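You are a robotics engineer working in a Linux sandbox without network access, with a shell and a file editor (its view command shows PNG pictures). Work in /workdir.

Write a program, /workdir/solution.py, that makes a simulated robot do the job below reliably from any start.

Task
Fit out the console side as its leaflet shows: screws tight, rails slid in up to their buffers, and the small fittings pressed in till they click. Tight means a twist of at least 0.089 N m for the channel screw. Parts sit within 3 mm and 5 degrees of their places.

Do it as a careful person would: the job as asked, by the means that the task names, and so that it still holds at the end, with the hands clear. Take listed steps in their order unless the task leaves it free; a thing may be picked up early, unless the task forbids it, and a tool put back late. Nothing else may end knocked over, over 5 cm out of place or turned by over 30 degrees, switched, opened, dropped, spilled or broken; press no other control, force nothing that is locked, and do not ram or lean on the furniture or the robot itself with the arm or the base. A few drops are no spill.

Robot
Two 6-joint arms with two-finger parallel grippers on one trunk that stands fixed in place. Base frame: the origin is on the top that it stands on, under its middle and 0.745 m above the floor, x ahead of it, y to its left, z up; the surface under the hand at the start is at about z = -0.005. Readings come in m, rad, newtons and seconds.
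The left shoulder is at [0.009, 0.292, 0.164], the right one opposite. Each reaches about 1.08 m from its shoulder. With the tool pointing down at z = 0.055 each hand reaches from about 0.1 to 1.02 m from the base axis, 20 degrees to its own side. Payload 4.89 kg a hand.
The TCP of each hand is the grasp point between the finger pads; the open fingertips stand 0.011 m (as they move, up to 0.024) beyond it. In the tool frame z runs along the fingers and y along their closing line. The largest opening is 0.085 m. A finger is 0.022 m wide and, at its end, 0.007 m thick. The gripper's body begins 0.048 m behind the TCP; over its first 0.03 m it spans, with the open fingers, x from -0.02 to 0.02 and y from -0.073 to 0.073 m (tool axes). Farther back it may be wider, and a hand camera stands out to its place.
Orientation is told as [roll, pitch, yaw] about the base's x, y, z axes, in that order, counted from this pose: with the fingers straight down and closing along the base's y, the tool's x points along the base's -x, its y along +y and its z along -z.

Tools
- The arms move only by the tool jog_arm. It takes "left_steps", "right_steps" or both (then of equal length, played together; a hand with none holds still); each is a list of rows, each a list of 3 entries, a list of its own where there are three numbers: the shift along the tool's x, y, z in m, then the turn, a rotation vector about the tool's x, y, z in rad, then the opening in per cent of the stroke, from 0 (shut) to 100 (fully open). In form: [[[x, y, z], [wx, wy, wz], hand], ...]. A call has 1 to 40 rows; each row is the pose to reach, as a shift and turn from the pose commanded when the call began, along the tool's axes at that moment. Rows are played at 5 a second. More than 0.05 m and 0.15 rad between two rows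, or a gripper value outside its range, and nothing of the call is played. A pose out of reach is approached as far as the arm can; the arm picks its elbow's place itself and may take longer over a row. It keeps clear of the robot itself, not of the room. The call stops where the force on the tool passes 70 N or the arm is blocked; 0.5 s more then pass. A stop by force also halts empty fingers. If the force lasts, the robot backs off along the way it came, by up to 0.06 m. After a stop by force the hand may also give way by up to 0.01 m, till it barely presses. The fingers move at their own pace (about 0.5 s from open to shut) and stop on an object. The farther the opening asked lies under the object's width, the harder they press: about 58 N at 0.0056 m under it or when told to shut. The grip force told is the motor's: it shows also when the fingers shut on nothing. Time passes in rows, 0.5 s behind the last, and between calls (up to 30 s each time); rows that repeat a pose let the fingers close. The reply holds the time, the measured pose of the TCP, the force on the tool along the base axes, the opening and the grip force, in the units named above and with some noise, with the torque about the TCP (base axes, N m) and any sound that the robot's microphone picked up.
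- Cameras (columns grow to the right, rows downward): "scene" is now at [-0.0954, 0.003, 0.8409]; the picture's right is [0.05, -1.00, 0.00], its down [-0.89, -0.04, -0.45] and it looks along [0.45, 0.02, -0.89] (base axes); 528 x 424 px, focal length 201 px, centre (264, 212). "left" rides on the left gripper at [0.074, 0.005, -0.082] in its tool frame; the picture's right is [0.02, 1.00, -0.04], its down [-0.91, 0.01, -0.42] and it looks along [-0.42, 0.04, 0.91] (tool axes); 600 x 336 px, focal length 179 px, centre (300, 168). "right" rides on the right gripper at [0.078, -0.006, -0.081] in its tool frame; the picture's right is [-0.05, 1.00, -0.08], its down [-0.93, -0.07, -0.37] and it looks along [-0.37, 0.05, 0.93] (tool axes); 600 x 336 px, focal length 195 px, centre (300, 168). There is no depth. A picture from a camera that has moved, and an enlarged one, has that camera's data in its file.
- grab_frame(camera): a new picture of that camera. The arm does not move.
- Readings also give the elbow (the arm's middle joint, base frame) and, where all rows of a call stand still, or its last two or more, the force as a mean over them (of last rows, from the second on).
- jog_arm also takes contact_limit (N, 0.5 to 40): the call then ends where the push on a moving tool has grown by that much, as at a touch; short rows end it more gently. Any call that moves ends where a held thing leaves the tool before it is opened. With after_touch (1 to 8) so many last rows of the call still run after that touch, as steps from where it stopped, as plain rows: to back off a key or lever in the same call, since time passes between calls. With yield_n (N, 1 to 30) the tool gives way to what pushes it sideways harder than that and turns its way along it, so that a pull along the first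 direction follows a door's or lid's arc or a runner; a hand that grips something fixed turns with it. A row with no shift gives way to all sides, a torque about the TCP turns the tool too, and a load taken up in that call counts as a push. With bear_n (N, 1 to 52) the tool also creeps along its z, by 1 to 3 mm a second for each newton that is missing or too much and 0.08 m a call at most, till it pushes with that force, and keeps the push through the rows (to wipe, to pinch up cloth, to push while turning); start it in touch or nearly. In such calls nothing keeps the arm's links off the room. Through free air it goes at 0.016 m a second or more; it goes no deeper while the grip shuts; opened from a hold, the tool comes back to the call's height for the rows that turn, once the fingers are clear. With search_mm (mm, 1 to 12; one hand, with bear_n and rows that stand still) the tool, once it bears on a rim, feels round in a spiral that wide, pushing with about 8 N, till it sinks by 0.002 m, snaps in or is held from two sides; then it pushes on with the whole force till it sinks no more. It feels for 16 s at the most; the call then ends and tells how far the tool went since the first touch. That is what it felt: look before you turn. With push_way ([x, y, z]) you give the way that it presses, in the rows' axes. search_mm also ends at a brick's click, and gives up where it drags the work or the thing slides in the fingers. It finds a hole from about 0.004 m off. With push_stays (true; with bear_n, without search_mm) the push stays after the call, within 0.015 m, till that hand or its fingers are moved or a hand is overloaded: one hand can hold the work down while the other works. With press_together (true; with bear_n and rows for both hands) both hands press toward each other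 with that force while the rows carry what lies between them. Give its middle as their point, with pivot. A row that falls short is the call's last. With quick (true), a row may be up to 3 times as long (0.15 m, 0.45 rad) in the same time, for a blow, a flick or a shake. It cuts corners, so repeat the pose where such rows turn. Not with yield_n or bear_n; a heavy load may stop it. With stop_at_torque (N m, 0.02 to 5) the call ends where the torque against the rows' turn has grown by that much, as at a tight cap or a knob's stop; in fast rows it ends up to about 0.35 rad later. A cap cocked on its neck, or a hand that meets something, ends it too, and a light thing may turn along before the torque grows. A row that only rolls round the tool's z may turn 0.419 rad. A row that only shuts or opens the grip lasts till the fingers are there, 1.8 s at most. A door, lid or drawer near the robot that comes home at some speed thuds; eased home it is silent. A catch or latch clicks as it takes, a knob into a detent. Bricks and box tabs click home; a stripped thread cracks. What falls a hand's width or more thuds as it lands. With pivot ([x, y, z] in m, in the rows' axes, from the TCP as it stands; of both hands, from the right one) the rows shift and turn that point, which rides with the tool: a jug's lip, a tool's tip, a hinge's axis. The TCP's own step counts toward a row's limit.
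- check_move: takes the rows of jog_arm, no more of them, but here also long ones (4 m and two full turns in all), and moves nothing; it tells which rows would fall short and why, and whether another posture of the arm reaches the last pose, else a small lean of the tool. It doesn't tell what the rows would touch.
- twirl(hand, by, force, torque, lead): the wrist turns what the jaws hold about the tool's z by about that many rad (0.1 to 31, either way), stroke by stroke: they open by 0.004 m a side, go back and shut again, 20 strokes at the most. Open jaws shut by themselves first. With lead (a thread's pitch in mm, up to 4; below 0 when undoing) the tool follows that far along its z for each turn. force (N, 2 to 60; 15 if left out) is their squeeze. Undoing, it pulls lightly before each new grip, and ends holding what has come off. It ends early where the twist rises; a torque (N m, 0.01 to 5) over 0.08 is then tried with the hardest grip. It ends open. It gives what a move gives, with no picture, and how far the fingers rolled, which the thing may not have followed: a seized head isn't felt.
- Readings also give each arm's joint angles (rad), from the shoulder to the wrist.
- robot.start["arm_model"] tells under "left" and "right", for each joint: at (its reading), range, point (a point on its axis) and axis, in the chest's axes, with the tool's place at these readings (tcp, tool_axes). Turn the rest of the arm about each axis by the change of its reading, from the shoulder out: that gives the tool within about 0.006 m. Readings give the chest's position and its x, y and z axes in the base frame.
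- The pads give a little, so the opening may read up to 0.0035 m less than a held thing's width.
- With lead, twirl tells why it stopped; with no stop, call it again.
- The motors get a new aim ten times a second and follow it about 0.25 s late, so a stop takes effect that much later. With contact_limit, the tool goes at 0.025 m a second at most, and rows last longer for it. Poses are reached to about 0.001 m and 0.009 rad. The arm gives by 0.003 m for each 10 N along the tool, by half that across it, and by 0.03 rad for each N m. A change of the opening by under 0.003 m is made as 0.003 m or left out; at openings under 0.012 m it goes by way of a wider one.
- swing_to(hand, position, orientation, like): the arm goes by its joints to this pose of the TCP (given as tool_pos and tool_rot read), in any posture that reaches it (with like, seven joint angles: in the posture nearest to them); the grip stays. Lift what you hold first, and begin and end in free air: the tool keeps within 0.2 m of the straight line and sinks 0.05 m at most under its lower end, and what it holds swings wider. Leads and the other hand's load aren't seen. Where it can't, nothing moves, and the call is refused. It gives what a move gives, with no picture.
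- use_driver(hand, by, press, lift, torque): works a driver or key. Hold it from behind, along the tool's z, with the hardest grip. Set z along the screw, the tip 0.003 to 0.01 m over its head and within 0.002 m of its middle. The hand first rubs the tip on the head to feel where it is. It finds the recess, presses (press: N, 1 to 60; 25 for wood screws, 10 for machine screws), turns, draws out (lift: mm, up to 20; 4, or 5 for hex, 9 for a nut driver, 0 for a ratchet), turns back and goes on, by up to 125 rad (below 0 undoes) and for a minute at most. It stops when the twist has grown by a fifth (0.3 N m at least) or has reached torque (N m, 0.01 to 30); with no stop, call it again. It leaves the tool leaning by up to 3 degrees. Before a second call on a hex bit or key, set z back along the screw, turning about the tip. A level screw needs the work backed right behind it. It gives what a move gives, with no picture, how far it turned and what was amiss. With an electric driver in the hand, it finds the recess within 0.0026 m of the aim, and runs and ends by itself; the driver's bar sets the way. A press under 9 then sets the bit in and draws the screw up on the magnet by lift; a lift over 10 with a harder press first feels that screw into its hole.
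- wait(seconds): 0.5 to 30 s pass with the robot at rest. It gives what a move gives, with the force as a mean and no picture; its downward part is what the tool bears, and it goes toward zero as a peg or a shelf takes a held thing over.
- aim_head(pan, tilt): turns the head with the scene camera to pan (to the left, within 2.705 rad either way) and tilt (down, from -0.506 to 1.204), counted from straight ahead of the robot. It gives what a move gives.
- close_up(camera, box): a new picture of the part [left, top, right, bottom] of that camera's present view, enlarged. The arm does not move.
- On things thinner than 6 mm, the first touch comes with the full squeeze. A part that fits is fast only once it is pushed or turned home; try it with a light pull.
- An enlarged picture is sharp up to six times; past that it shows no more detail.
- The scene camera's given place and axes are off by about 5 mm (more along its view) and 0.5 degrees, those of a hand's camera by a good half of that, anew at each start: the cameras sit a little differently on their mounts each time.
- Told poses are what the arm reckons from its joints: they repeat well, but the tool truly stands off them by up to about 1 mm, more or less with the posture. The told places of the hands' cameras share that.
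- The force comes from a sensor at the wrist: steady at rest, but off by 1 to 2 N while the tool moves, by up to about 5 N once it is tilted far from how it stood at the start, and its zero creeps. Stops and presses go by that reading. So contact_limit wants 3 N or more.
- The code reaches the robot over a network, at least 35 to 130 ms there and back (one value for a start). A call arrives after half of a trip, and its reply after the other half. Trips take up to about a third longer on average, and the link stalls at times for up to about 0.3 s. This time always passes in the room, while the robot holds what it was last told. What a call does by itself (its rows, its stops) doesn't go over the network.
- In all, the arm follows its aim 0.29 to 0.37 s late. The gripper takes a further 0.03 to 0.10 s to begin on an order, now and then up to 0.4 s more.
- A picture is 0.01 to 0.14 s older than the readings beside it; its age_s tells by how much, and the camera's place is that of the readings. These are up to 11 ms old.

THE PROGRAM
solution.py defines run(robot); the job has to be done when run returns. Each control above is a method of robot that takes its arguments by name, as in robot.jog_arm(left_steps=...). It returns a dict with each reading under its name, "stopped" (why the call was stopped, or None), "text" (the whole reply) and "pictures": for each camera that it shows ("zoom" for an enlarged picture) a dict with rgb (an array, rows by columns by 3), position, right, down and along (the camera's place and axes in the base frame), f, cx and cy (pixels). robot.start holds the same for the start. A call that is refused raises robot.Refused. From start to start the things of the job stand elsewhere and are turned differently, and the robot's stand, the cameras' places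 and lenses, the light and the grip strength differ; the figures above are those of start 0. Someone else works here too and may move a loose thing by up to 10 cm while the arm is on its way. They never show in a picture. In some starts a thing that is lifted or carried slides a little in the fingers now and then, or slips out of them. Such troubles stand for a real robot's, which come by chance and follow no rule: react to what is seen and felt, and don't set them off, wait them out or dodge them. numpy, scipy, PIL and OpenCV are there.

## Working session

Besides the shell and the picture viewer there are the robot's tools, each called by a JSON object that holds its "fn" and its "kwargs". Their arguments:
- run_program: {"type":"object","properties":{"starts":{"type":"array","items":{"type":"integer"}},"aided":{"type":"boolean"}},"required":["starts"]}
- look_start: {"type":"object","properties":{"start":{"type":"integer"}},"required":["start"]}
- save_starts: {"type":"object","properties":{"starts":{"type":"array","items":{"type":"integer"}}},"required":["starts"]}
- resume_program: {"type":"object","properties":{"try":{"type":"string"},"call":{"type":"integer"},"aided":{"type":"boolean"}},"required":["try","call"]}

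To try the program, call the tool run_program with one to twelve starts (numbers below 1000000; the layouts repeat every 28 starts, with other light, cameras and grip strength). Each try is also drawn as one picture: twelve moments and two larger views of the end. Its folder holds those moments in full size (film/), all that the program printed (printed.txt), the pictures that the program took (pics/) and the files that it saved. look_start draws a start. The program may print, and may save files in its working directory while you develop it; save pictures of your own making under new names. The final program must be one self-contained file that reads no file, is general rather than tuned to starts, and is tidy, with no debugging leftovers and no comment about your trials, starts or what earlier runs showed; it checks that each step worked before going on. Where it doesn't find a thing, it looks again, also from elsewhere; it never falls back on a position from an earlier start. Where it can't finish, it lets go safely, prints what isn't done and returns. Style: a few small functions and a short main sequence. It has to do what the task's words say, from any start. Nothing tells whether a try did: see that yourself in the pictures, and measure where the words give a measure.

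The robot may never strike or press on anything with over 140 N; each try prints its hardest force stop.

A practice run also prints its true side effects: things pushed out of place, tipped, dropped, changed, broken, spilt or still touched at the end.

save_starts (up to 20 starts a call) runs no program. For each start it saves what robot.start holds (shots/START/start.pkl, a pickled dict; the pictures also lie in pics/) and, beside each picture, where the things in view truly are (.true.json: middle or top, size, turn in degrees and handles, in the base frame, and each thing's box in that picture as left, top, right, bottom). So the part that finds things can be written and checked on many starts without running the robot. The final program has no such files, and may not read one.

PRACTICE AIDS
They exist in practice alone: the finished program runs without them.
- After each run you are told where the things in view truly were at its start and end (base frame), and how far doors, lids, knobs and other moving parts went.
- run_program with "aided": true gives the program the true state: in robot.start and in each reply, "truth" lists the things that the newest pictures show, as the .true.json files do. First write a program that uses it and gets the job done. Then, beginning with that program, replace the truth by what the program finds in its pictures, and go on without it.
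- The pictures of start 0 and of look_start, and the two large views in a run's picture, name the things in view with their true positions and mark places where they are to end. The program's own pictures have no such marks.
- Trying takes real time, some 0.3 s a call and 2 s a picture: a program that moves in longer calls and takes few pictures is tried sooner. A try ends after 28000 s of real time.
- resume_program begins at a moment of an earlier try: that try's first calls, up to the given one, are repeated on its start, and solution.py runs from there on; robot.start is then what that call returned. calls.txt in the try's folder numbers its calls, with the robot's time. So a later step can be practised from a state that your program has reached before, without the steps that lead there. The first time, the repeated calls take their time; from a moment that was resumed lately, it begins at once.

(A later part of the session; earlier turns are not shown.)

{"fn": "run_program", "kwargs": {"starts": [20,21,22,23,24,25,26,27,300,301,302,303], "aided": false}}

```text
start 20: the program ran to its end; ended at 1414 s after 957 calls; force stops 0; side effects: none; picture: runs/064_start20/film.png
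truly, at the start (base frame, m): runner channel middle [0.192, 0.388, 0.009], turned -89.0 degrees; runner rail middle [0.362, 0.399, 0.018], turned -91.0 degrees; runner channel middle [0.277, 0.38, 0.009], turned -81.0 degrees; runner rail middle [0.437, 0.41, 0.018], turned -85.0 degrees; runner buffer middle [0.363, -0.144, 0.022], turned -92.0 degrees; release catch middle [0.391, -0.206, 0.017], turned -85.0 degrees; panel clip middle [0.352, -0.269, 0.017], turned 5.0 degrees; runner buffer middle [0.339, -0.224, 0.022], turned -105.0 degrees; release catch middle [0.399, -0.295, 0.017], turned -85.0 degrees; panel clip middle [0.358, -0.334, 0.017], turned 5.0 degrees; channel screw middle [0.297, -0.184, 0.014], turned -85.0 degrees; channel screw middle [0.301, -0.234, 0.014], turned -85.0 degrees; channel screw middle [0.305, -0.283, 0.014], turned -85.0 degrees; channel screw middle [0.31, -0.333, 0.014], turned -85.0 degrees; electric cross screwdriver middle [0.487, -0.309, 0.155], turned -104.0 degrees; way bar (green end pushed in: it drives in; red: o middle [0.482, -0.308, 0.104], slid to 0.005 (shut -0.005, open 0.005)
truly, at the end (base frame, m): runner channel middle [0.39, 0.086, 0.042], turned -85.0 degrees; runner rail middle [0.362, 0.399, 0.018], turned -91.0 degrees; runner channel middle [0.301, 0.078, 0.042], turned -85.0 degrees; runner rail middle [0.437, 0.41, 0.018], turned -85.0 degrees; runner buffer middle [0.311, -0.034, 0.051], turned -85.0 degrees; release catch middle [0.391, -0.206, 0.017], turned -85.0 degrees; panel clip middle [0.352, -0.269, 0.017], turned 5.0 degrees; runner buffer middle [0.291, -0.171, 0.022], turned -50.0 degrees; release catch middle [0.399, -0.295, 0.017], turned -85.0 degrees; panel clip middle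 [0.358, -0.334, 0.017], turned 5.0 degrees; cross screwdriver middle [0.508, -0.228, 0.097], turned -104.0 degrees; electric cross screwdriver middle [0.487, -0.307, 0.155], turned -104.0 degrees; tool block middle [0.498, -0.268, 0.031], turned -104.0 degrees; console side middle [0.347, 0.062, 0.029], turned -85.0 degrees; console side leaflet middle [0.617, 0.148, 0.129], turned -79.0 degrees
truly, parts that move: way bar (green end pushed in: it drives in; red: o slides from -5 (shut) to 5 (open) mm: 5 at the start, 5 to 5 on the way, 5 at the end; electric cross screwdriver shaft turns from 0 (shut) to 360 (open) degrees: 0.1 at the start, 0.1 to 0.1 on the way, 0.1 at the end
Stopped: no buffer is to be seen. Not done: the fitting of each buffer, rail, catch, clip, dowel.

start 21: the program ran to its end; ended at 1331 s after 895 calls; force stops 0; side effects: none; picture: runs/064_start21/film.png
truly, at the start (base frame, m): runner channel middle [0.241, 0.393, 0.004], turned -98.0 degrees; runner rail middle [0.41, 0.361, 0.013], turned -92.0 degrees; runner channel middle [0.309, 0.377, 0.004], turned -100.0 degrees; runner rail middle [0.485, 0.37, 0.013], turned -97.0 degrees; runner buffer middle [0.305, -0.178, 0.018], turned -73.0 degrees; release catch middle [0.322, -0.223, 0.012], turned -96.0 degrees; panel clip middle [0.272, -0.278, 0.012], turned -6.0 degrees; runner buffer middle [0.278, -0.219, 0.018], turned -96.0 degrees; release catch middle [0.313, -0.313, 0.012], turned -96.0 degrees; panel clip middle [0.265, -0.343, 0.012], turned -6.0 degrees; electric cross screwdriver middle [0.399, -0.362, 0.15], turned -121.0 degrees; cross screwdriver middle [0.443, -0.29, 0.092], turned -121.0 degrees; way bar (green end pushed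 in: it drives in; red: o middle [0.395, -0.359, 0.099], slid to 0.005 (shut -0.005, open 0.005); console side leaflet middle [0.595, 0.065, 0.124], turned -93.0 degrees; tool block middle [0.422, -0.326, 0.026], turned -121.0 degrees; console side middle [0.329, 0.048, 0.024], turned -96.0 degrees
truly, at the end (base frame, m): runner channel middle [0.376, 0.064, 0.037], turned -96.0 degrees; runner rail middle [0.287, 0.082, 0.048], turned -96.0 degrees; runner channel middle [0.286, 0.073, 0.037], turned -96.0 degrees; runner rail middle [0.377, 0.073, 0.048], turned -96.0 degrees; runner buffer middle [0.275, -0.04, 0.046], turned -95.0 degrees; release catch middle [0.292, 0.132, 0.053], turned -96.0 degrees; panel clip middle [0.271, -0.078, 0.038], turned 84.0 degrees; runner buffer middle [0.364, -0.048, 0.046], turned -95.0 degrees; release catch middle [0.382, 0.123, 0.053], turned -95.0 degrees; panel clip middle [0.361, -0.087, 0.038], turned 84.0 degrees; fluted dowel middle [0.446, 0.147, 0.036], turned -67.0 degrees; fluted dowel middle [0.435, 0.037, 0.036], turned -98.0 degrees; fluted dowel middle [0.425, -0.072, 0.036], turned -96.0 degrees; console side leaflet middle [0.595, 0.065, 0.124], turned -93.0 degrees; console side middle [0.329, 0.048, 0.024], turned -96.0 degrees; cross screwdriver middle [0.443, -0.29, 0.092], turned -122.0 degrees
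truly, parts that move: way bar (green end pushed in: it drives in; red: o slides from -5 (shut) to 5 (open) mm: 5 at the start, 5 to 5 on the way, 5 at the end; electric cross screwdriver shaft turns from 0 (shut) to 360 (open) degrees: 0.1 at the start, -7982.3 to 0.1 on the way, -7982.3 at the end
The console side is fitted out.

start 22: the program ran to its end; ended at 1437 s after 1015 calls; force stops 0; side effects: none; picture: runs/064_start22/film.png
truly, at the start (base frame, m): runner channel middle [0.223, 0.394, 0.005], turned -89.0 degrees; runner rail middle [0.404, 0.359, 0.014], turned -92.0 degrees; runner channel middle [0.334, 0.377, 0.005], turned -92.0 degrees; runner rail middle [0.473, 0.377, 0.014], turned -88.0 degrees; runner buffer middle [0.262, -0.166, 0.019], turned -96.0 degrees; release catch middle [0.319, -0.222, 0.013], turned -95.0 degrees; panel clip middle [0.27, -0.278, 0.013], turned -5.0 degrees; runner buffer middle [0.28, -0.235, 0.019], turned -99.0 degrees; release catch middle [0.311, -0.311, 0.013], turned -95.0 degrees; panel clip middle [0.265, -0.343, 0.013], turned -5.0 degrees; channel screw middle [0.229, -0.184, 0.01], turned -95.0 degrees; electric cross screwdriver middle [0.431, -0.331, 0.151], turned -77.0 degrees; console side leaflet middle [0.589, 0.036, 0.125], turned -100.0 degrees; way bar (green end pushed in: it drives in; red: o middle [0.427, -0.332, 0.101], slid to 0.005 (shut -0.005, open 0.005); cross screwdriver middle [0.413, -0.249, 0.093], turned -77.0 degrees; tool block middle [0.423, -0.289, 0.027], turned -77.0 degrees
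truly, at the end (base frame, m): runner channel middle [0.367, 0.067, 0.038], turned -95.0 degrees; runner rail middle [0.277, 0.083, 0.05], turned -95.0 degrees; runner channel middle [0.277, 0.074, 0.038], turned -95.0 degrees; runner rail middle [0.368, 0.076, 0.05], turned -95.0 degrees; runner buffer middle [0.268, -0.039, 0.047], turned -95.0 degrees; release catch middle [0.372, 0.126, 0.054], turned -95.0 degrees; panel clip middle [0.265, -0.077, 0.039], turned 85.0 degrees; runner buffer middle [0.357, -0.045, 0.047], turned -95.0 degrees; release catch middle [0.281, 0.133, 0.054], turned -95.0 degrees; panel clip middle [0.354, -0.085, 0.039], turned 85.0 degrees; fluted dowel middle [0.436, 0.151, 0.037], turned -95.0 degrees; fluted dowel middle [0.427, 0.041, 0.037], turned -96.0 degrees; fluted dowel middle [0.418, -0.069, 0.037], turned -97.0 degrees; console side leaflet middle [0.589, 0.036, 0.125], turned -100.0 degrees; console side middle [0.32, 0.05, 0.025], turned -95.0 degrees; cross screwdriver middle [0.413, -0.249, 0.093], turned -77.0 degrees
truly, parts that move: way bar (green end pushed in: it drives in; red: o slides from -5 (shut) to 5 (open) mm: 5 at the start, 5 to 5 on the way, 5 at the end; electric cross screwdriver shaft turns from 0 (shut) to 360 (open) degrees: 0.1 at the start, -5637.8 to 0.1 on the way, -5637.8 at the end
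The console side is fitted out.

start 23: the program ran to its end; ended at 1309 s after 833 calls; force stops 0; side effects: none; picture: runs/064_start23/film.png
truly, at the start (base frame, m): runner channel middle [0.195, 0.39, 0.009], turned -68.0 degrees; runner rail middle [0.385, 0.396, 0.018], turned -71.0 degrees; runner channel middle [0.287, 0.393, 0.009], turned -67.0 degrees; runner rail middle [0.461, 0.427, 0.018], turned -82.0 degrees; runner buffer middle [0.385, -0.137, 0.023], turned -77.0 degrees; release catch middle [0.411, -0.197, 0.017], turned -84.0 degrees; panel clip middle [0.374, -0.261, 0.017], turned 6.0 degrees; runner buffer middle [0.367, -0.189, 0.023], turned -79.0 degrees; release catch middle [0.42, -0.286, 0.017], turned -84.0 degrees; panel clip middle [0.38, -0.326, 0.017], turned 6.0 degrees; fluted dowel middle [0.271, -0.156, 0.015], turned -84.0 degrees; fluted dowel middle [0.275, -0.196, 0.015], turned -84.0 degrees; fluted dowel middle [0.279, -0.236, 0.015], turned -84.0 degrees; electric cross screwdriver middle [0.616, -0.267, 0.155], turned -77.0 degrees; way bar (green end pushed in: it drives in; red: o middle [0.611, -0.268, 0.105], slid to 0.005 (shut -0.005, open 0.005); console side leaflet middle [0.618, 0.294, 0.129], turned -83.0 degrees
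truly, at the end (base frame, m): runner channel middle [0.405, 0.095, 0.042], turned -84.0 degrees; runner rail middle [0.314, 0.095, 0.054], turned -84.0 degrees; runner channel middle [0.315, 0.086, 0.042], turned -84.0 degrees; runner rail middle [0.404, 0.104, 0.054], turned -84.0 degrees; runner buffer middle [0.327, -0.026, 0.052], turned -85.0 degrees; release catch middle [0.309, 0.145, 0.058], turned -84.0 degrees; panel clip middle [0.331, -0.065, 0.044], turned 96.0 degrees; runner buffer middle [0.417, -0.017, 0.052], turned -84.0 degrees; release catch middle [0.399, 0.154, 0.058], turned -84.0 degrees; panel clip middle [0.421, -0.056, 0.044], turned 96.0 degrees; channel screw middle [0.308, 0.156, 0.037], turned -138.0 degrees; fluted dowel middle [0.457, 0.19, 0.04], turned -81.0 degrees; fluted dowel middle [0.469, 0.081, 0.041], turned -81.0 degrees; console side middle [0.362, 0.07, 0.029], turned -84.0 degrees; console side leaflet middle [0.618, 0.294, 0.129], turned -83.0 degrees; cross screwdriver middle [0.597, -0.185, 0.097], turned -77.0 degrees
truly, parts that move: way bar (green end pushed in: it drives in; red: o slides from -5 (shut) to 5 (open) mm: 5 at the start, 5 to 5 on the way, 5 at the end; electric cross screwdriver shaft turns from 0 (shut) to 360 (open) degrees: 0.1 at the start, -5617.4 to 0.1 on the way, -5617.4 at the end
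The console side is fitted out.

start 24: the program ran to its end; ended at 1329 s after 849 calls; force stops 0; side effects: none; picture: runs/064_start24/film.png
truly, at the start (base frame, m): runner channel middle [0.274, 0.35, 0.007], turned -94.0 degrees; runner rail middle [0.413, 0.312, 0.016], turned -94.0 degrees; runner channel middle [0.345, 0.341, 0.007], turned -98.0 degrees; runner rail middle [0.491, 0.343, 0.016], turned -99.0 degrees; runner buffer middle [0.266, -0.227, 0.021], turned -90.0 degrees; release catch middle [0.306, -0.267, 0.015], turned -99.0 degrees; panel clip middle [0.253, -0.32, 0.015], turned -9.0 degrees; runner buffer middle [0.26, -0.272, 0.021], turned -102.0 degrees; release catch middle [0.292, -0.356, 0.015], turned -99.0 degrees; panel clip middle [0.243, -0.384, 0.015], turned -9.0 degrees; fluted dowel middle [0.168, -0.272, 0.013], turned -99.0 degrees; fluted dowel middle [0.162, -0.312, 0.013], turned -99.0 degrees; fluted dowel middle [0.156, -0.351, 0.013], turned -99.0 degrees; console side leaflet middle [0.633, 0.112, 0.127], turned -93.0 degrees; electric cross screwdriver middle [0.43, -0.336, 0.153], turned -82.0 degrees; way bar (green end pushed in: it drives in; red: o middle [0.425, -0.337, 0.103], slid to 0.005 (shut -0.005, open 0.005)
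truly, at the end (base frame, m): runner channel middle [0.374, 0.017, 0.04], turned -99.0 degrees; runner rail middle [0.285, 0.039, 0.052], turned -99.0 degrees; runner channel middle [0.285, 0.03, 0.04], turned -99.0 degrees; runner rail middle [0.374, 0.026, 0.052], turned -99.0 degrees; runner buffer middle [0.268, -0.082, 0.049], turned -99.0 degrees; release catch middle [0.293, 0.089, 0.056], turned -99.0 degrees; panel clip middle [0.262, -0.12, 0.042], turned 82.0 degrees; runner buffer middle [0.356, -0.095, 0.049], turned -99.0 degrees; release catch middle [0.382, 0.075, 0.056], turned -98.0 degrees; panel clip middle [0.351, -0.134, 0.042], turned 82.0 degrees; fluted dowel middle [0.448, 0.095, 0.039], turned -84.0 degrees; fluted dowel middle [0.432, -0.013, 0.038], turned -84.0 degrees; fluted dowel middle [0.415, -0.122, 0.039], turned -84.0 degrees; console side leaflet middle [0.633, 0.112, 0.127], turned -93.0 degrees; console side middle [0.326, 0.003, 0.027], turned -99.0 degrees; cross screwdriver middle [0.419, -0.253, 0.095], turned -82.0 degrees
truly, parts that move: way bar (green end pushed in: it drives in; red: o slides from -5 (shut) to 5 (open) mm: 5 at the start, 5 to 5 on the way, 5 at the end; electric cross screwdriver shaft turns from 0 (shut) to 360 (open) degrees: 0.1 at the start, -7505.5 to 0.1 on the way, -7505.5 at the end
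The console side is fitted out.

start 25: the program ran to its end; ended at 1310 s after 845 calls; force stops 0; side effects: none; picture: runs/064_start25/film.png
truly, at the start (base frame, m): runner channel middle [0.214, 0.392, 0.011], turned -86.0 degrees; runner rail middle [0.353, 0.42, 0.02], turned -83.0 degrees; runner channel middle [0.285, 0.396, 0.011], turned -84.0 degrees; runner rail middle [0.436, 0.409, 0.02], turned -78.0 degrees; runner buffer middle [0.388, -0.136, 0.024], turned -81.0 degrees; release catch middle [0.407, -0.195, 0.019], turned -84.0 degrees; panel clip middle [0.37, -0.259, 0.019], turned 6.0 degrees; runner buffer middle [0.367, -0.189, 0.024], turned -90.0 degrees; release catch middle [0.418, -0.284, 0.019], turned -84.0 degrees; panel clip middle [0.378, -0.324, 0.019], turned 6.0 degrees; channel screw middle [0.313, -0.175, 0.016], turned -84.0 degrees; channel screw middle [0.318, -0.225, 0.016], turned -84.0 degrees; channel screw middle [0.324, -0.275, 0.016], turned -84.0 degrees; channel screw middle [0.33, -0.324, 0.016], turned -84.0 degrees; electric cross screwdriver middle [0.55, -0.231, 0.157], turned -72.0 degrees; way bar (green end pushed in: it drives in; red: o middle [0.546, -0.233, 0.106], slid to 0.005 (shut -0.005, open 0.005)
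truly, at the end (base frame, m): runner channel middle [0.4, 0.097, 0.044], turned -84.0 degrees; runner rail middle [0.398, 0.106, 0.055], turned -84.0 degrees; runner channel middle [0.31, 0.087, 0.044], turned -84.0 degrees; runner rail middle [0.308, 0.096, 0.055], turned -84.0 degrees; runner buffer middle [0.322, -0.025, 0.053], turned -84.0 degrees; release catch middle [0.303, 0.146, 0.06], turned -84.0 degrees; panel clip middle [0.327, -0.064, 0.045], turned 96.0 degrees; runner buffer middle [0.412, -0.015, 0.053], turned -84.0 degrees; release catch middle [0.392, 0.156, 0.06], turned -84.0 degrees; panel clip middle [0.416, -0.054, 0.045], turned 96.0 degrees; fluted dowel middle [0.451, 0.192, 0.042], turned -82.0 degrees; fluted dowel middle [0.463, 0.083, 0.042], turned -83.0 degrees; console side leaflet middle [0.637, 0.158, 0.131], turned -82.0 degrees; console side middle [0.357, 0.071, 0.031], turned -84.0 degrees; cross screwdriver middle [0.525, -0.151, 0.099], turned -72.0 degrees; electric cross screwdriver middle [0.55, -0.228, 0.157], turned -71.0 degrees
truly, parts that move: way bar (green end pushed in: it drives in; red: o slides from -5 (shut) to 5 (open) mm: 5 at the start, 5 to 5 on the way, 5 at the end; electric cross screwdriver shaft turns from 0 (shut) to 360 (open) degrees: 0.1 at the start, -7538.5 to 0.1 on the way, -7538.5 at the end
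The console side is fitted out.

start 26: the program ran to its end; ended at 1646 s after 1069 calls; force stops 0; side effects: none; picture: runs/064_start26/film.png
truly, at the start (base frame, m): runner channel middle [0.228, 0.376, 0.008], turned -94.0 degrees; runner rail middle [0.386, 0.366, 0.017], turned -97.0 degrees; runner channel middle [0.304, 0.378, 0.008], turned -91.0 degrees; runner rail middle [0.481, 0.347, 0.017], turned -94.0 degrees; runner buffer middle [0.295, -0.174, 0.021], turned -86.0 degrees; release catch middle [0.297, -0.233, 0.016], turned -96.0 degrees; panel clip middle [0.246, -0.288, 0.016], turned -6.0 degrees; runner buffer middle [0.256, -0.243, 0.021], turned -90.0 degrees; release catch middle [0.287, -0.322, 0.016], turned -96.0 degrees; panel clip middle [0.239, -0.352, 0.016], turned -6.0 degrees; electric cross screwdriver middle [0.403, -0.316, 0.154], turned -114.0 degrees; way bar (green end pushed in: it drives in; red: o middle [0.399, -0.314, 0.103], slid to 0.005 (shut -0.005, open 0.005); cross screwdriver middle [0.438, -0.24, 0.096], turned -114.0 degrees; electric cross screwdriver shaft middle [0.404, -0.316, 0.05], turned to 0.1 degrees (shut 0.0, open 360.0); tool block middle [0.421, -0.277, 0.03], turned -114.0 degrees; console side leaflet middle [0.601, 0.154, 0.127], turned -103.0 degrees
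truly, at the end (base frame, m): runner channel middle [0.353, 0.054, 0.041], turned -96.0 degrees; runner rail middle [0.264, 0.073, 0.052], turned -96.0 degrees; runner channel middle [0.264, 0.064, 0.041], turned -96.0 degrees; runner rail middle [0.353, 0.063, 0.052], turned -96.0 degrees; runner buffer middle [0.251, -0.049, 0.05], turned -96.0 degrees; release catch middle [0.27, 0.122, 0.056], turned -97.0 degrees; panel clip middle [0.247, -0.087, 0.042], turned 84.0 degrees; runner buffer middle [0.34, -0.058, 0.05], turned -96.0 degrees; release catch middle [0.359, 0.113, 0.056], turned -96.0 degrees; panel clip middle [0.336, -0.097, 0.042], turned 84.0 degrees; fluted dowel middle [0.424, 0.136, 0.039], turned -98.0 degrees; fluted dowel middle [0.412, 0.026, 0.039], turned -95.0 degrees; fluted dowel middle [0.4, -0.083, 0.039], turned -97.0 degrees; console side leaflet middle [0.601, 0.154, 0.127], turned -103.0 degrees; console side middle [0.306, 0.038, 0.028], turned -96.0 degrees; cross screwdriver middle [0.438, -0.24, 0.096], turned -114.0 degrees
truly, parts that move: way bar (green end pushed in: it drives in; red: o slides from -5 (shut) to 5 (open) mm: 5 at the start, 5 to 5 on the way, 5 at the end; electric cross screwdriver shaft turns from 0 (shut) to 360 (open) degrees: 0.1 at the start, -7530.9 to 0.1 on the way, -7530.9 at the end
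The console side is fitted out.

start 27: the program ran to its end; ended at 1434 s after 968 calls; force stops 0; side effects: none; picture: runs/064_start27/film.png
truly, at the start (base frame, m): runner channel middle [0.245, 0.376, 0.009], turned -104.0 degrees; runner rail middle [0.408, 0.344, 0.019], turned -94.0 degrees; runner channel middle [0.332, 0.354, 0.009], turned -95.0 degrees; runner rail middle [0.466, 0.367, 0.019], turned -93.0 degrees; runner buffer middle [0.308, -0.193, 0.023], turned -90.0 degrees; release catch middle [0.31, -0.239, 0.018], turned -97.0 degrees; panel clip middle [0.259, -0.294, 0.018], turned -7.0 degrees; runner buffer middle [0.258, -0.243, 0.023], turned -117.0 degrees; release catch middle [0.3, -0.329, 0.018], turned -97.0 degrees; panel clip middle [0.252, -0.358, 0.018], turned -7.0 degrees; fluted dowel middle [0.182, -0.169, 0.016], turned -97.0 degrees; fluted dowel middle [0.177, -0.209, 0.016], turned -97.0 degrees; fluted dowel middle [0.173, -0.249, 0.016], turned -97.0 degrees; fluted dowel middle [0.168, -0.288, 0.016], turned -97.0 degrees; fluted dowel middle [0.164, -0.328, 0.016], turned -97.0 degrees; console side leaflet middle [0.598, 0.143, 0.129], turned -94.0 degrees
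truly, at the end (base frame, m): runner channel middle [0.367, 0.047, 0.042], turned -97.0 degrees; runner rail middle [0.28, 0.067, 0.054], turned -96.0 degrees; runner channel middle [0.278, 0.058, 0.042], turned -96.0 degrees; runner rail middle [0.368, 0.057, 0.054], turned -97.0 degrees; runner buffer middle [0.265, -0.055, 0.052], turned -96.0 degrees; release catch middle [0.285, 0.116, 0.058], turned -96.0 degrees; panel clip middle [0.261, -0.093, 0.044], turned 83.0 degrees; runner buffer middle [0.354, -0.065, 0.052], turned -96.0 degrees; release catch middle [0.374, 0.106, 0.058], turned -96.0 degrees; panel clip middle [0.35, -0.104, 0.044], turned 83.0 degrees; fluted dowel middle [0.427, 0.019, 0.041], turned -98.0 degrees; fluted dowel middle [0.439, 0.129, 0.041], turned -97.0 degrees; fluted dowel middle [0.414, -0.09, 0.041], turned -99.0 degrees; console side leaflet middle [0.598, 0.143, 0.129], turned -94.0 degrees; console side middle [0.32, 0.032, 0.03], turned -97.0 degrees; cross screwdriver middle [0.484, -0.235, 0.098], turned -65.0 degrees
truly, parts that move: way bar (green end pushed in: it drives in; red: o slides from -5 (shut) to 5 (open) mm: 5 at the start, 5 to 5 on the way, 5 at the end; electric cross screwdriver shaft turns from 0 (shut) to 360 (open) degrees: 0.1 at the start, 0.1 to 0.1 on the way, 0.1 at the end
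The console side is fitted out.

start 300: the program ran to its end; ended at 1243 s after 819 calls; force stops 0; side effects: none; picture: runs/064_start300/film.png
truly, at the start (base frame, m): runner channel middle [0.192, 0.388, 0.009], turned -89.0 degrees; runner rail middle [0.362, 0.399, 0.018], turned -91.0 degrees; runner channel middle [0.277, 0.38, 0.009], turned -81.0 degrees; runner rail middle [0.437, 0.41, 0.018], turned -85.0 degrees; runner buffer middle [0.363, -0.144, 0.022], turned -92.0 degrees; release catch middle [0.391, -0.206, 0.017], turned -85.0 degrees; panel clip middle [0.352, -0.269, 0.017], turned 5.0 degrees; runner buffer middle [0.339, -0.224, 0.022], turned -105.0 degrees; release catch middle [0.399, -0.295, 0.017], turned -85.0 degrees; panel clip middle [0.358, -0.334, 0.017], turned 5.0 degrees; channel screw middle [0.296, -0.184, 0.014], turned -85.0 degrees; channel screw middle [0.301, -0.234, 0.014], turned -85.0 degrees; channel screw middle [0.305, -0.284, 0.014], turned -85.0 degrees; fluted dowel middle [0.255, -0.203, 0.015], turned -85.0 degrees; fluted dowel middle [0.258, -0.242, 0.015], turned -85.0 degrees; fluted dowel middle [0.262, -0.282, 0.015], turned -85.0 degrees
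truly, at the end (base frame, m): runner channel middle [0.39, 0.086, 0.042], turned -85.0 degrees; runner rail middle [0.3, 0.088, 0.053], turned -85.0 degrees; runner channel middle [0.3, 0.079, 0.042], turned -85.0 degrees; runner rail middle [0.388, 0.095, 0.053], turned -85.0 degrees; runner buffer middle [0.31, -0.034, 0.051], turned -85.0 degrees; release catch middle [0.295, 0.137, 0.058], turned -85.0 degrees; panel clip middle [0.313, -0.073, 0.043], turned 95.0 degrees; runner buffer middle [0.399, -0.026, 0.051], turned -85.0 degrees; release catch middle [0.384, 0.145, 0.058], turned -85.0 degrees; panel clip middle [0.403, -0.065, 0.043], turned 95.0 degrees; fluted dowel middle [0.444, 0.18, 0.042], turned -81.0 degrees; fluted dowel middle [0.453, 0.071, 0.04], turned -82.0 degrees; fluted dowel middle [0.463, -0.039, 0.04], turned -83.0 degrees; console side leaflet middle [0.617, 0.147, 0.129], turned -79.0 degrees; console side middle [0.347, 0.062, 0.029], turned -85.0 degrees; cross screwdriver middle [0.508, -0.228, 0.097], turned -104.0 degrees
truly, parts that move: electric cross screwdriver shaft turns from 0 (shut) to 360 (open) degrees: 0.1 at the start, -7508.7 to 0.1 on the way, -7508.7 at the end; way bar (green end pushed in: it drives in; red: o slides from -5 (shut) to 5 (open) mm: 5 at the start, 5 to 5 on the way, 5 at the end
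The console side is fitted out.

start 301: the program ran to its end; ended at 1286 s after 877 calls; force stops 0; side effects: none; picture: runs/064_start301/film.png
truly, at the start (base frame, m): runner channel middle [0.241, 0.393, 0.004], turned -98.0 degrees; runner rail middle [0.41, 0.361, 0.013], turned -92.0 degrees; runner channel middle [0.309, 0.377, 0.004], turned -100.0 degrees; runner rail middle [0.485, 0.37, 0.013], turned -97.0 degrees; runner buffer middle [0.305, -0.178, 0.018], turned -73.0 degrees; release catch middle [0.322, -0.223, 0.012], turned -96.0 degrees; panel clip middle [0.272, -0.278, 0.012], turned -6.0 degrees; runner buffer middle [0.278, -0.219, 0.018], turned -96.0 degrees; release catch middle [0.313, -0.313, 0.012], turned -96.0 degrees; panel clip middle [0.265, -0.343, 0.012], turned -6.0 degrees; electric cross screwdriver middle [0.399, -0.362, 0.15], turned -121.0 degrees; cross screwdriver middle [0.443, -0.29, 0.092], turned -121.0 degrees; way bar (green end pushed in: it drives in; red: o middle [0.395, -0.359, 0.099], slid to 0.005 (shut -0.005, open 0.005); console side leaflet middle [0.595, 0.065, 0.124], turned -93.0 degrees; electric cross screwdriver shaft middle [0.399, -0.362, 0.046], turned to 0.1 degrees (shut 0.0, open 360.0); console side middle [0.329, 0.048, 0.024], turned -96.0 degrees
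truly, at the end (base frame, m): runner channel middle [0.375, 0.064, 0.037], turned -96.0 degrees; runner rail middle [0.286, 0.082, 0.048], turned -96.0 degrees; runner channel middle [0.286, 0.073, 0.037], turned -96.0 degrees; runner rail middle [0.376, 0.073, 0.048], turned -96.0 degrees; runner buffer middle [0.274, -0.039, 0.046], turned -96.0 degrees; release catch middle [0.291, 0.132, 0.053], turned -96.0 degrees; panel clip middle [0.27, -0.078, 0.038], turned 85.0 degrees; runner buffer middle [0.364, -0.048, 0.046], turned -96.0 degrees; release catch middle [0.381, 0.123, 0.053], turned -96.0 degrees; panel clip middle [0.36, -0.087, 0.038], turned 85.0 degrees; fluted dowel middle [0.446, 0.147, 0.035], turned -100.0 degrees; fluted dowel middle [0.435, 0.037, 0.035], turned -99.0 degrees; fluted dowel middle [0.424, -0.072, 0.036], turned -98.0 degrees; console side leaflet middle [0.595, 0.065, 0.124], turned -93.0 degrees; console side middle [0.328, 0.048, 0.024], turned -96.0 degrees; cross screwdriver middle [0.443, -0.29, 0.092], turned -122.0 degrees
truly, parts that move: way bar (green end pushed in: it drives in; red: o slides from -5 (shut) to 5 (open) mm: 5 at the start, 5 to 5 on the way, 5 at the end; electric cross screwdriver shaft turns from 0 (shut) to 360 (open) degrees: 0.1 at the start, -7532.4 to 0.1 on the way, -7532.4 at the end
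The console side is fitted out.

start 302: the program ran to its end; ended at 1348 s after 886 calls; force stops 0; side effects: none; picture: runs/064_start302/film.png
truly, at the start (base frame, m): runner channel middle [0.223, 0.394, 0.005], turned -89.0 degrees; runner rail middle [0.404, 0.359, 0.014], turned -92.0 degrees; runner channel middle [0.334, 0.377, 0.005], turned -92.0 degrees; runner rail middle [0.473, 0.377, 0.014], turned -88.0 degrees; runner buffer middle [0.262, -0.166, 0.019], turned -96.0 degrees; release catch middle [0.319, -0.222, 0.013], turned -95.0 degrees; panel clip middle [0.27, -0.278, 0.013], turned -5.0 degrees; runner buffer middle [0.28, -0.235, 0.019], turned -99.0 degrees; release catch middle [0.311, -0.311, 0.013], turned -95.0 degrees; panel clip middle [0.265, -0.343, 0.013], turned -5.0 degrees; electric cross screwdriver middle [0.431, -0.331, 0.151], turned -77.0 degrees; way bar (green end pushed in: it drives in; red: o middle [0.427, -0.332, 0.101], slid to 0.005 (shut -0.005, open 0.005); cross screwdriver middle [0.413, -0.249, 0.093], turned -77.0 degrees; electric cross screwdriver shaft middle [0.432, -0.33, 0.047], turned to 0.1 degrees (shut 0.0, open 360.0); tool block middle [0.423, -0.289, 0.027], turned -77.0 degrees; console side leaflet middle [0.589, 0.036, 0.125], turned -100.0 degrees
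truly, at the end (base frame, m): runner channel middle [0.367, 0.066, 0.038], turned -94.0 degrees; runner rail middle [0.278, 0.083, 0.05], turned -95.0 degrees; runner channel middle [0.278, 0.074, 0.038], turned -95.0 degrees; runner rail middle [0.368, 0.076, 0.05], turned -95.0 degrees; runner buffer middle [0.269, -0.039, 0.047], turned -94.0 degrees; release catch middle [0.372, 0.126, 0.054], turned -94.0 degrees; panel clip middle [0.266, -0.078, 0.039], turned 86.0 degrees; runner buffer middle [0.359, -0.047, 0.047], turned -95.0 degrees; release catch middle [0.282, 0.133, 0.054], turned -94.0 degrees; panel clip middle [0.355, -0.085, 0.039], turned 86.0 degrees; fluted dowel middle [0.427, 0.041, 0.037], turned -97.0 degrees; fluted dowel middle [0.436, 0.15, 0.037], turned -95.0 degrees; fluted dowel middle [0.419, -0.069, 0.037], turned -96.0 degrees; console side leaflet middle [0.589, 0.036, 0.125], turned -100.0 degrees; console side middle [0.321, 0.049, 0.025], turned -94.0 degrees; cross screwdriver middle [0.413, -0.249, 0.093], turned -77.0 degrees
truly, parts that move: way bar (green end pushed in: it drives in; red: o slides from -5 (shut) to 5 (open) mm: 5 at the start, 5 to 5 on the way, 5 at the end; electric cross screwdriver shaft turns from 0 (shut) to 360 (open) degrees: 0.1 at the start, -7530.3 to 0.1 on the way, -7530.3 at the end
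The console side is fitted out.

start 303: the program ran to its end; ended at 1206 s after 802 calls; force stops 0; side effects: none; picture: runs/064_start303/film.png
truly, at the start (base frame, m): runner channel middle [0.195, 0.39, 0.009], turned -68.0 degrees; runner rail middle [0.385, 0.396, 0.018], turned -71.0 degrees; runner channel middle [0.287, 0.393, 0.009], turned -67.0 degrees; runner rail middle [0.461, 0.427, 0.018], turned -82.0 degrees; runner buffer middle [0.385, -0.137, 0.023], turned -77.0 degrees; release catch middle [0.411, -0.197, 0.017], turned -84.0 degrees; panel clip middle [0.374, -0.261, 0.017], turned 6.0 degrees; runner buffer middle [0.367, -0.189, 0.023], turned -79.0 degrees; release catch middle [0.42, -0.286, 0.017], turned -84.0 degrees; panel clip middle [0.38, -0.326, 0.017], turned 6.0 degrees; channel screw middle [0.316, -0.177, 0.014], turned -84.0 degrees; channel screw middle [0.322, -0.226, 0.014], turned -84.0 degrees; channel screw middle [0.327, -0.276, 0.014], turned -84.0 degrees; channel screw middle [0.332, -0.326, 0.014], turned -84.0 degrees; electric cross screwdriver middle [0.616, -0.267, 0.155], turned -77.0 degrees; way bar (green end pushed in: it drives in; red: o middle [0.611, -0.268, 0.105], slid to 0.005 (shut -0.005, open 0.005)
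truly, at the end (base frame, m): runner channel middle [0.405, 0.095, 0.042], turned -84.0 degrees; runner rail middle [0.314, 0.095, 0.054], turned -84.0 degrees; runner channel middle [0.315, 0.086, 0.042], turned -84.0 degrees; runner rail middle [0.404, 0.104, 0.054], turned -84.0 degrees; runner buffer middle [0.327, -0.027, 0.052], turned -83.0 degrees; release catch middle [0.309, 0.144, 0.058], turned -84.0 degrees; panel clip middle [0.331, -0.065, 0.044], turned 97.0 degrees; runner buffer middle [0.417, -0.017, 0.052], turned -84.0 degrees; release catch middle [0.399, 0.154, 0.058], turned -84.0 degrees; panel clip middle [0.421, -0.056, 0.044], turned 96.0 degrees; channel screw middle [0.308, 0.155, 0.037], turned -132.0 degrees; fluted dowel middle [0.457, 0.19, 0.041], turned -81.0 degrees; fluted dowel middle [0.469, 0.081, 0.041], turned -81.0 degrees; fluted dowel middle [0.48, -0.028, 0.041], turned -81.0 degrees; console side middle [0.362, 0.07, 0.029], turned -84.0 degrees; console side leaflet middle [0.618, 0.294, 0.129], turned -83.0 degrees
truly, parts that move: way bar (green end pushed in: it drives in; red: o slides from -5 (shut) to 5 (open) mm: 5 at the start, 5 to 5 on the way, 5 at the end
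The console side is fitted out.
```

```bash
cd /workdir; ls runs/064_start20 runs/064_start20/pics | head -30; cat runs/064_start20/printed.txt; grep -n "use_driver" runs/064_start20/calls.txt runs/064_start27/calls.txt runs/064_start21/calls.txt runs/064_start22/calls.txt | cut -c1-400
```

```text
runs/064_start20:
calls.txt
film
film.png
pics
printed.txt
solution.py

runs/064_start20/pics:
000_left.json
000_left.png
000_right.json
000_right.png
000_scene.json
000_scene.png
001_scene.json
001_scene.png
002_zoom.json
002_zoom.png
008_right.json
008_right.png
012_right.json
012_right.png
015_right.json
015_right.png
019_right.json
019_right.png
022_right.json
022_right.png
026_right.json
Stopped: no buffer is to be seen. Not done: the fitting of each buffer, rail, catch, clip, dowel.
runs/064_start20/calls.txt:276:276 392.0 s use_driver
runs/064_start20/calls.txt:285:285 426.3 s use_driver
runs/064_start20/calls.txt:294:294 459.3 s use_driver
runs/064_start20/calls.txt:303:303 493.5 s use_driver
runs/064_start27/calls.txt:407:407 500.3 s use_driver
runs/064_start27/calls.txt:416:416 535.0 s use_driver
runs/064_start27/calls.txt:425:425 568.3 s use_driver
runs/064_start27/calls.txt:434:434 603.4 s use_driver
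runs/064_start21/calls.txt:315:315 398.3 s use_driver
runs/064_start21/calls.txt:324:324 430.8 s use_driver
runs/064_start21/calls.txt:333:333 463.2 s use_driver
runs/064_start21/calls.txt:343:343 499.6 s use_driver
runs/064_start22/calls.txt:457:457 560.0 s use_driver
runs/064_start22/calls.txt:466:466 593.1 s use_driver
runs/064_start22/calls.txt:475:475 628.9 s use_driver
runs/064_start22/calls.txt:484:484 662.0 s use_driver
```

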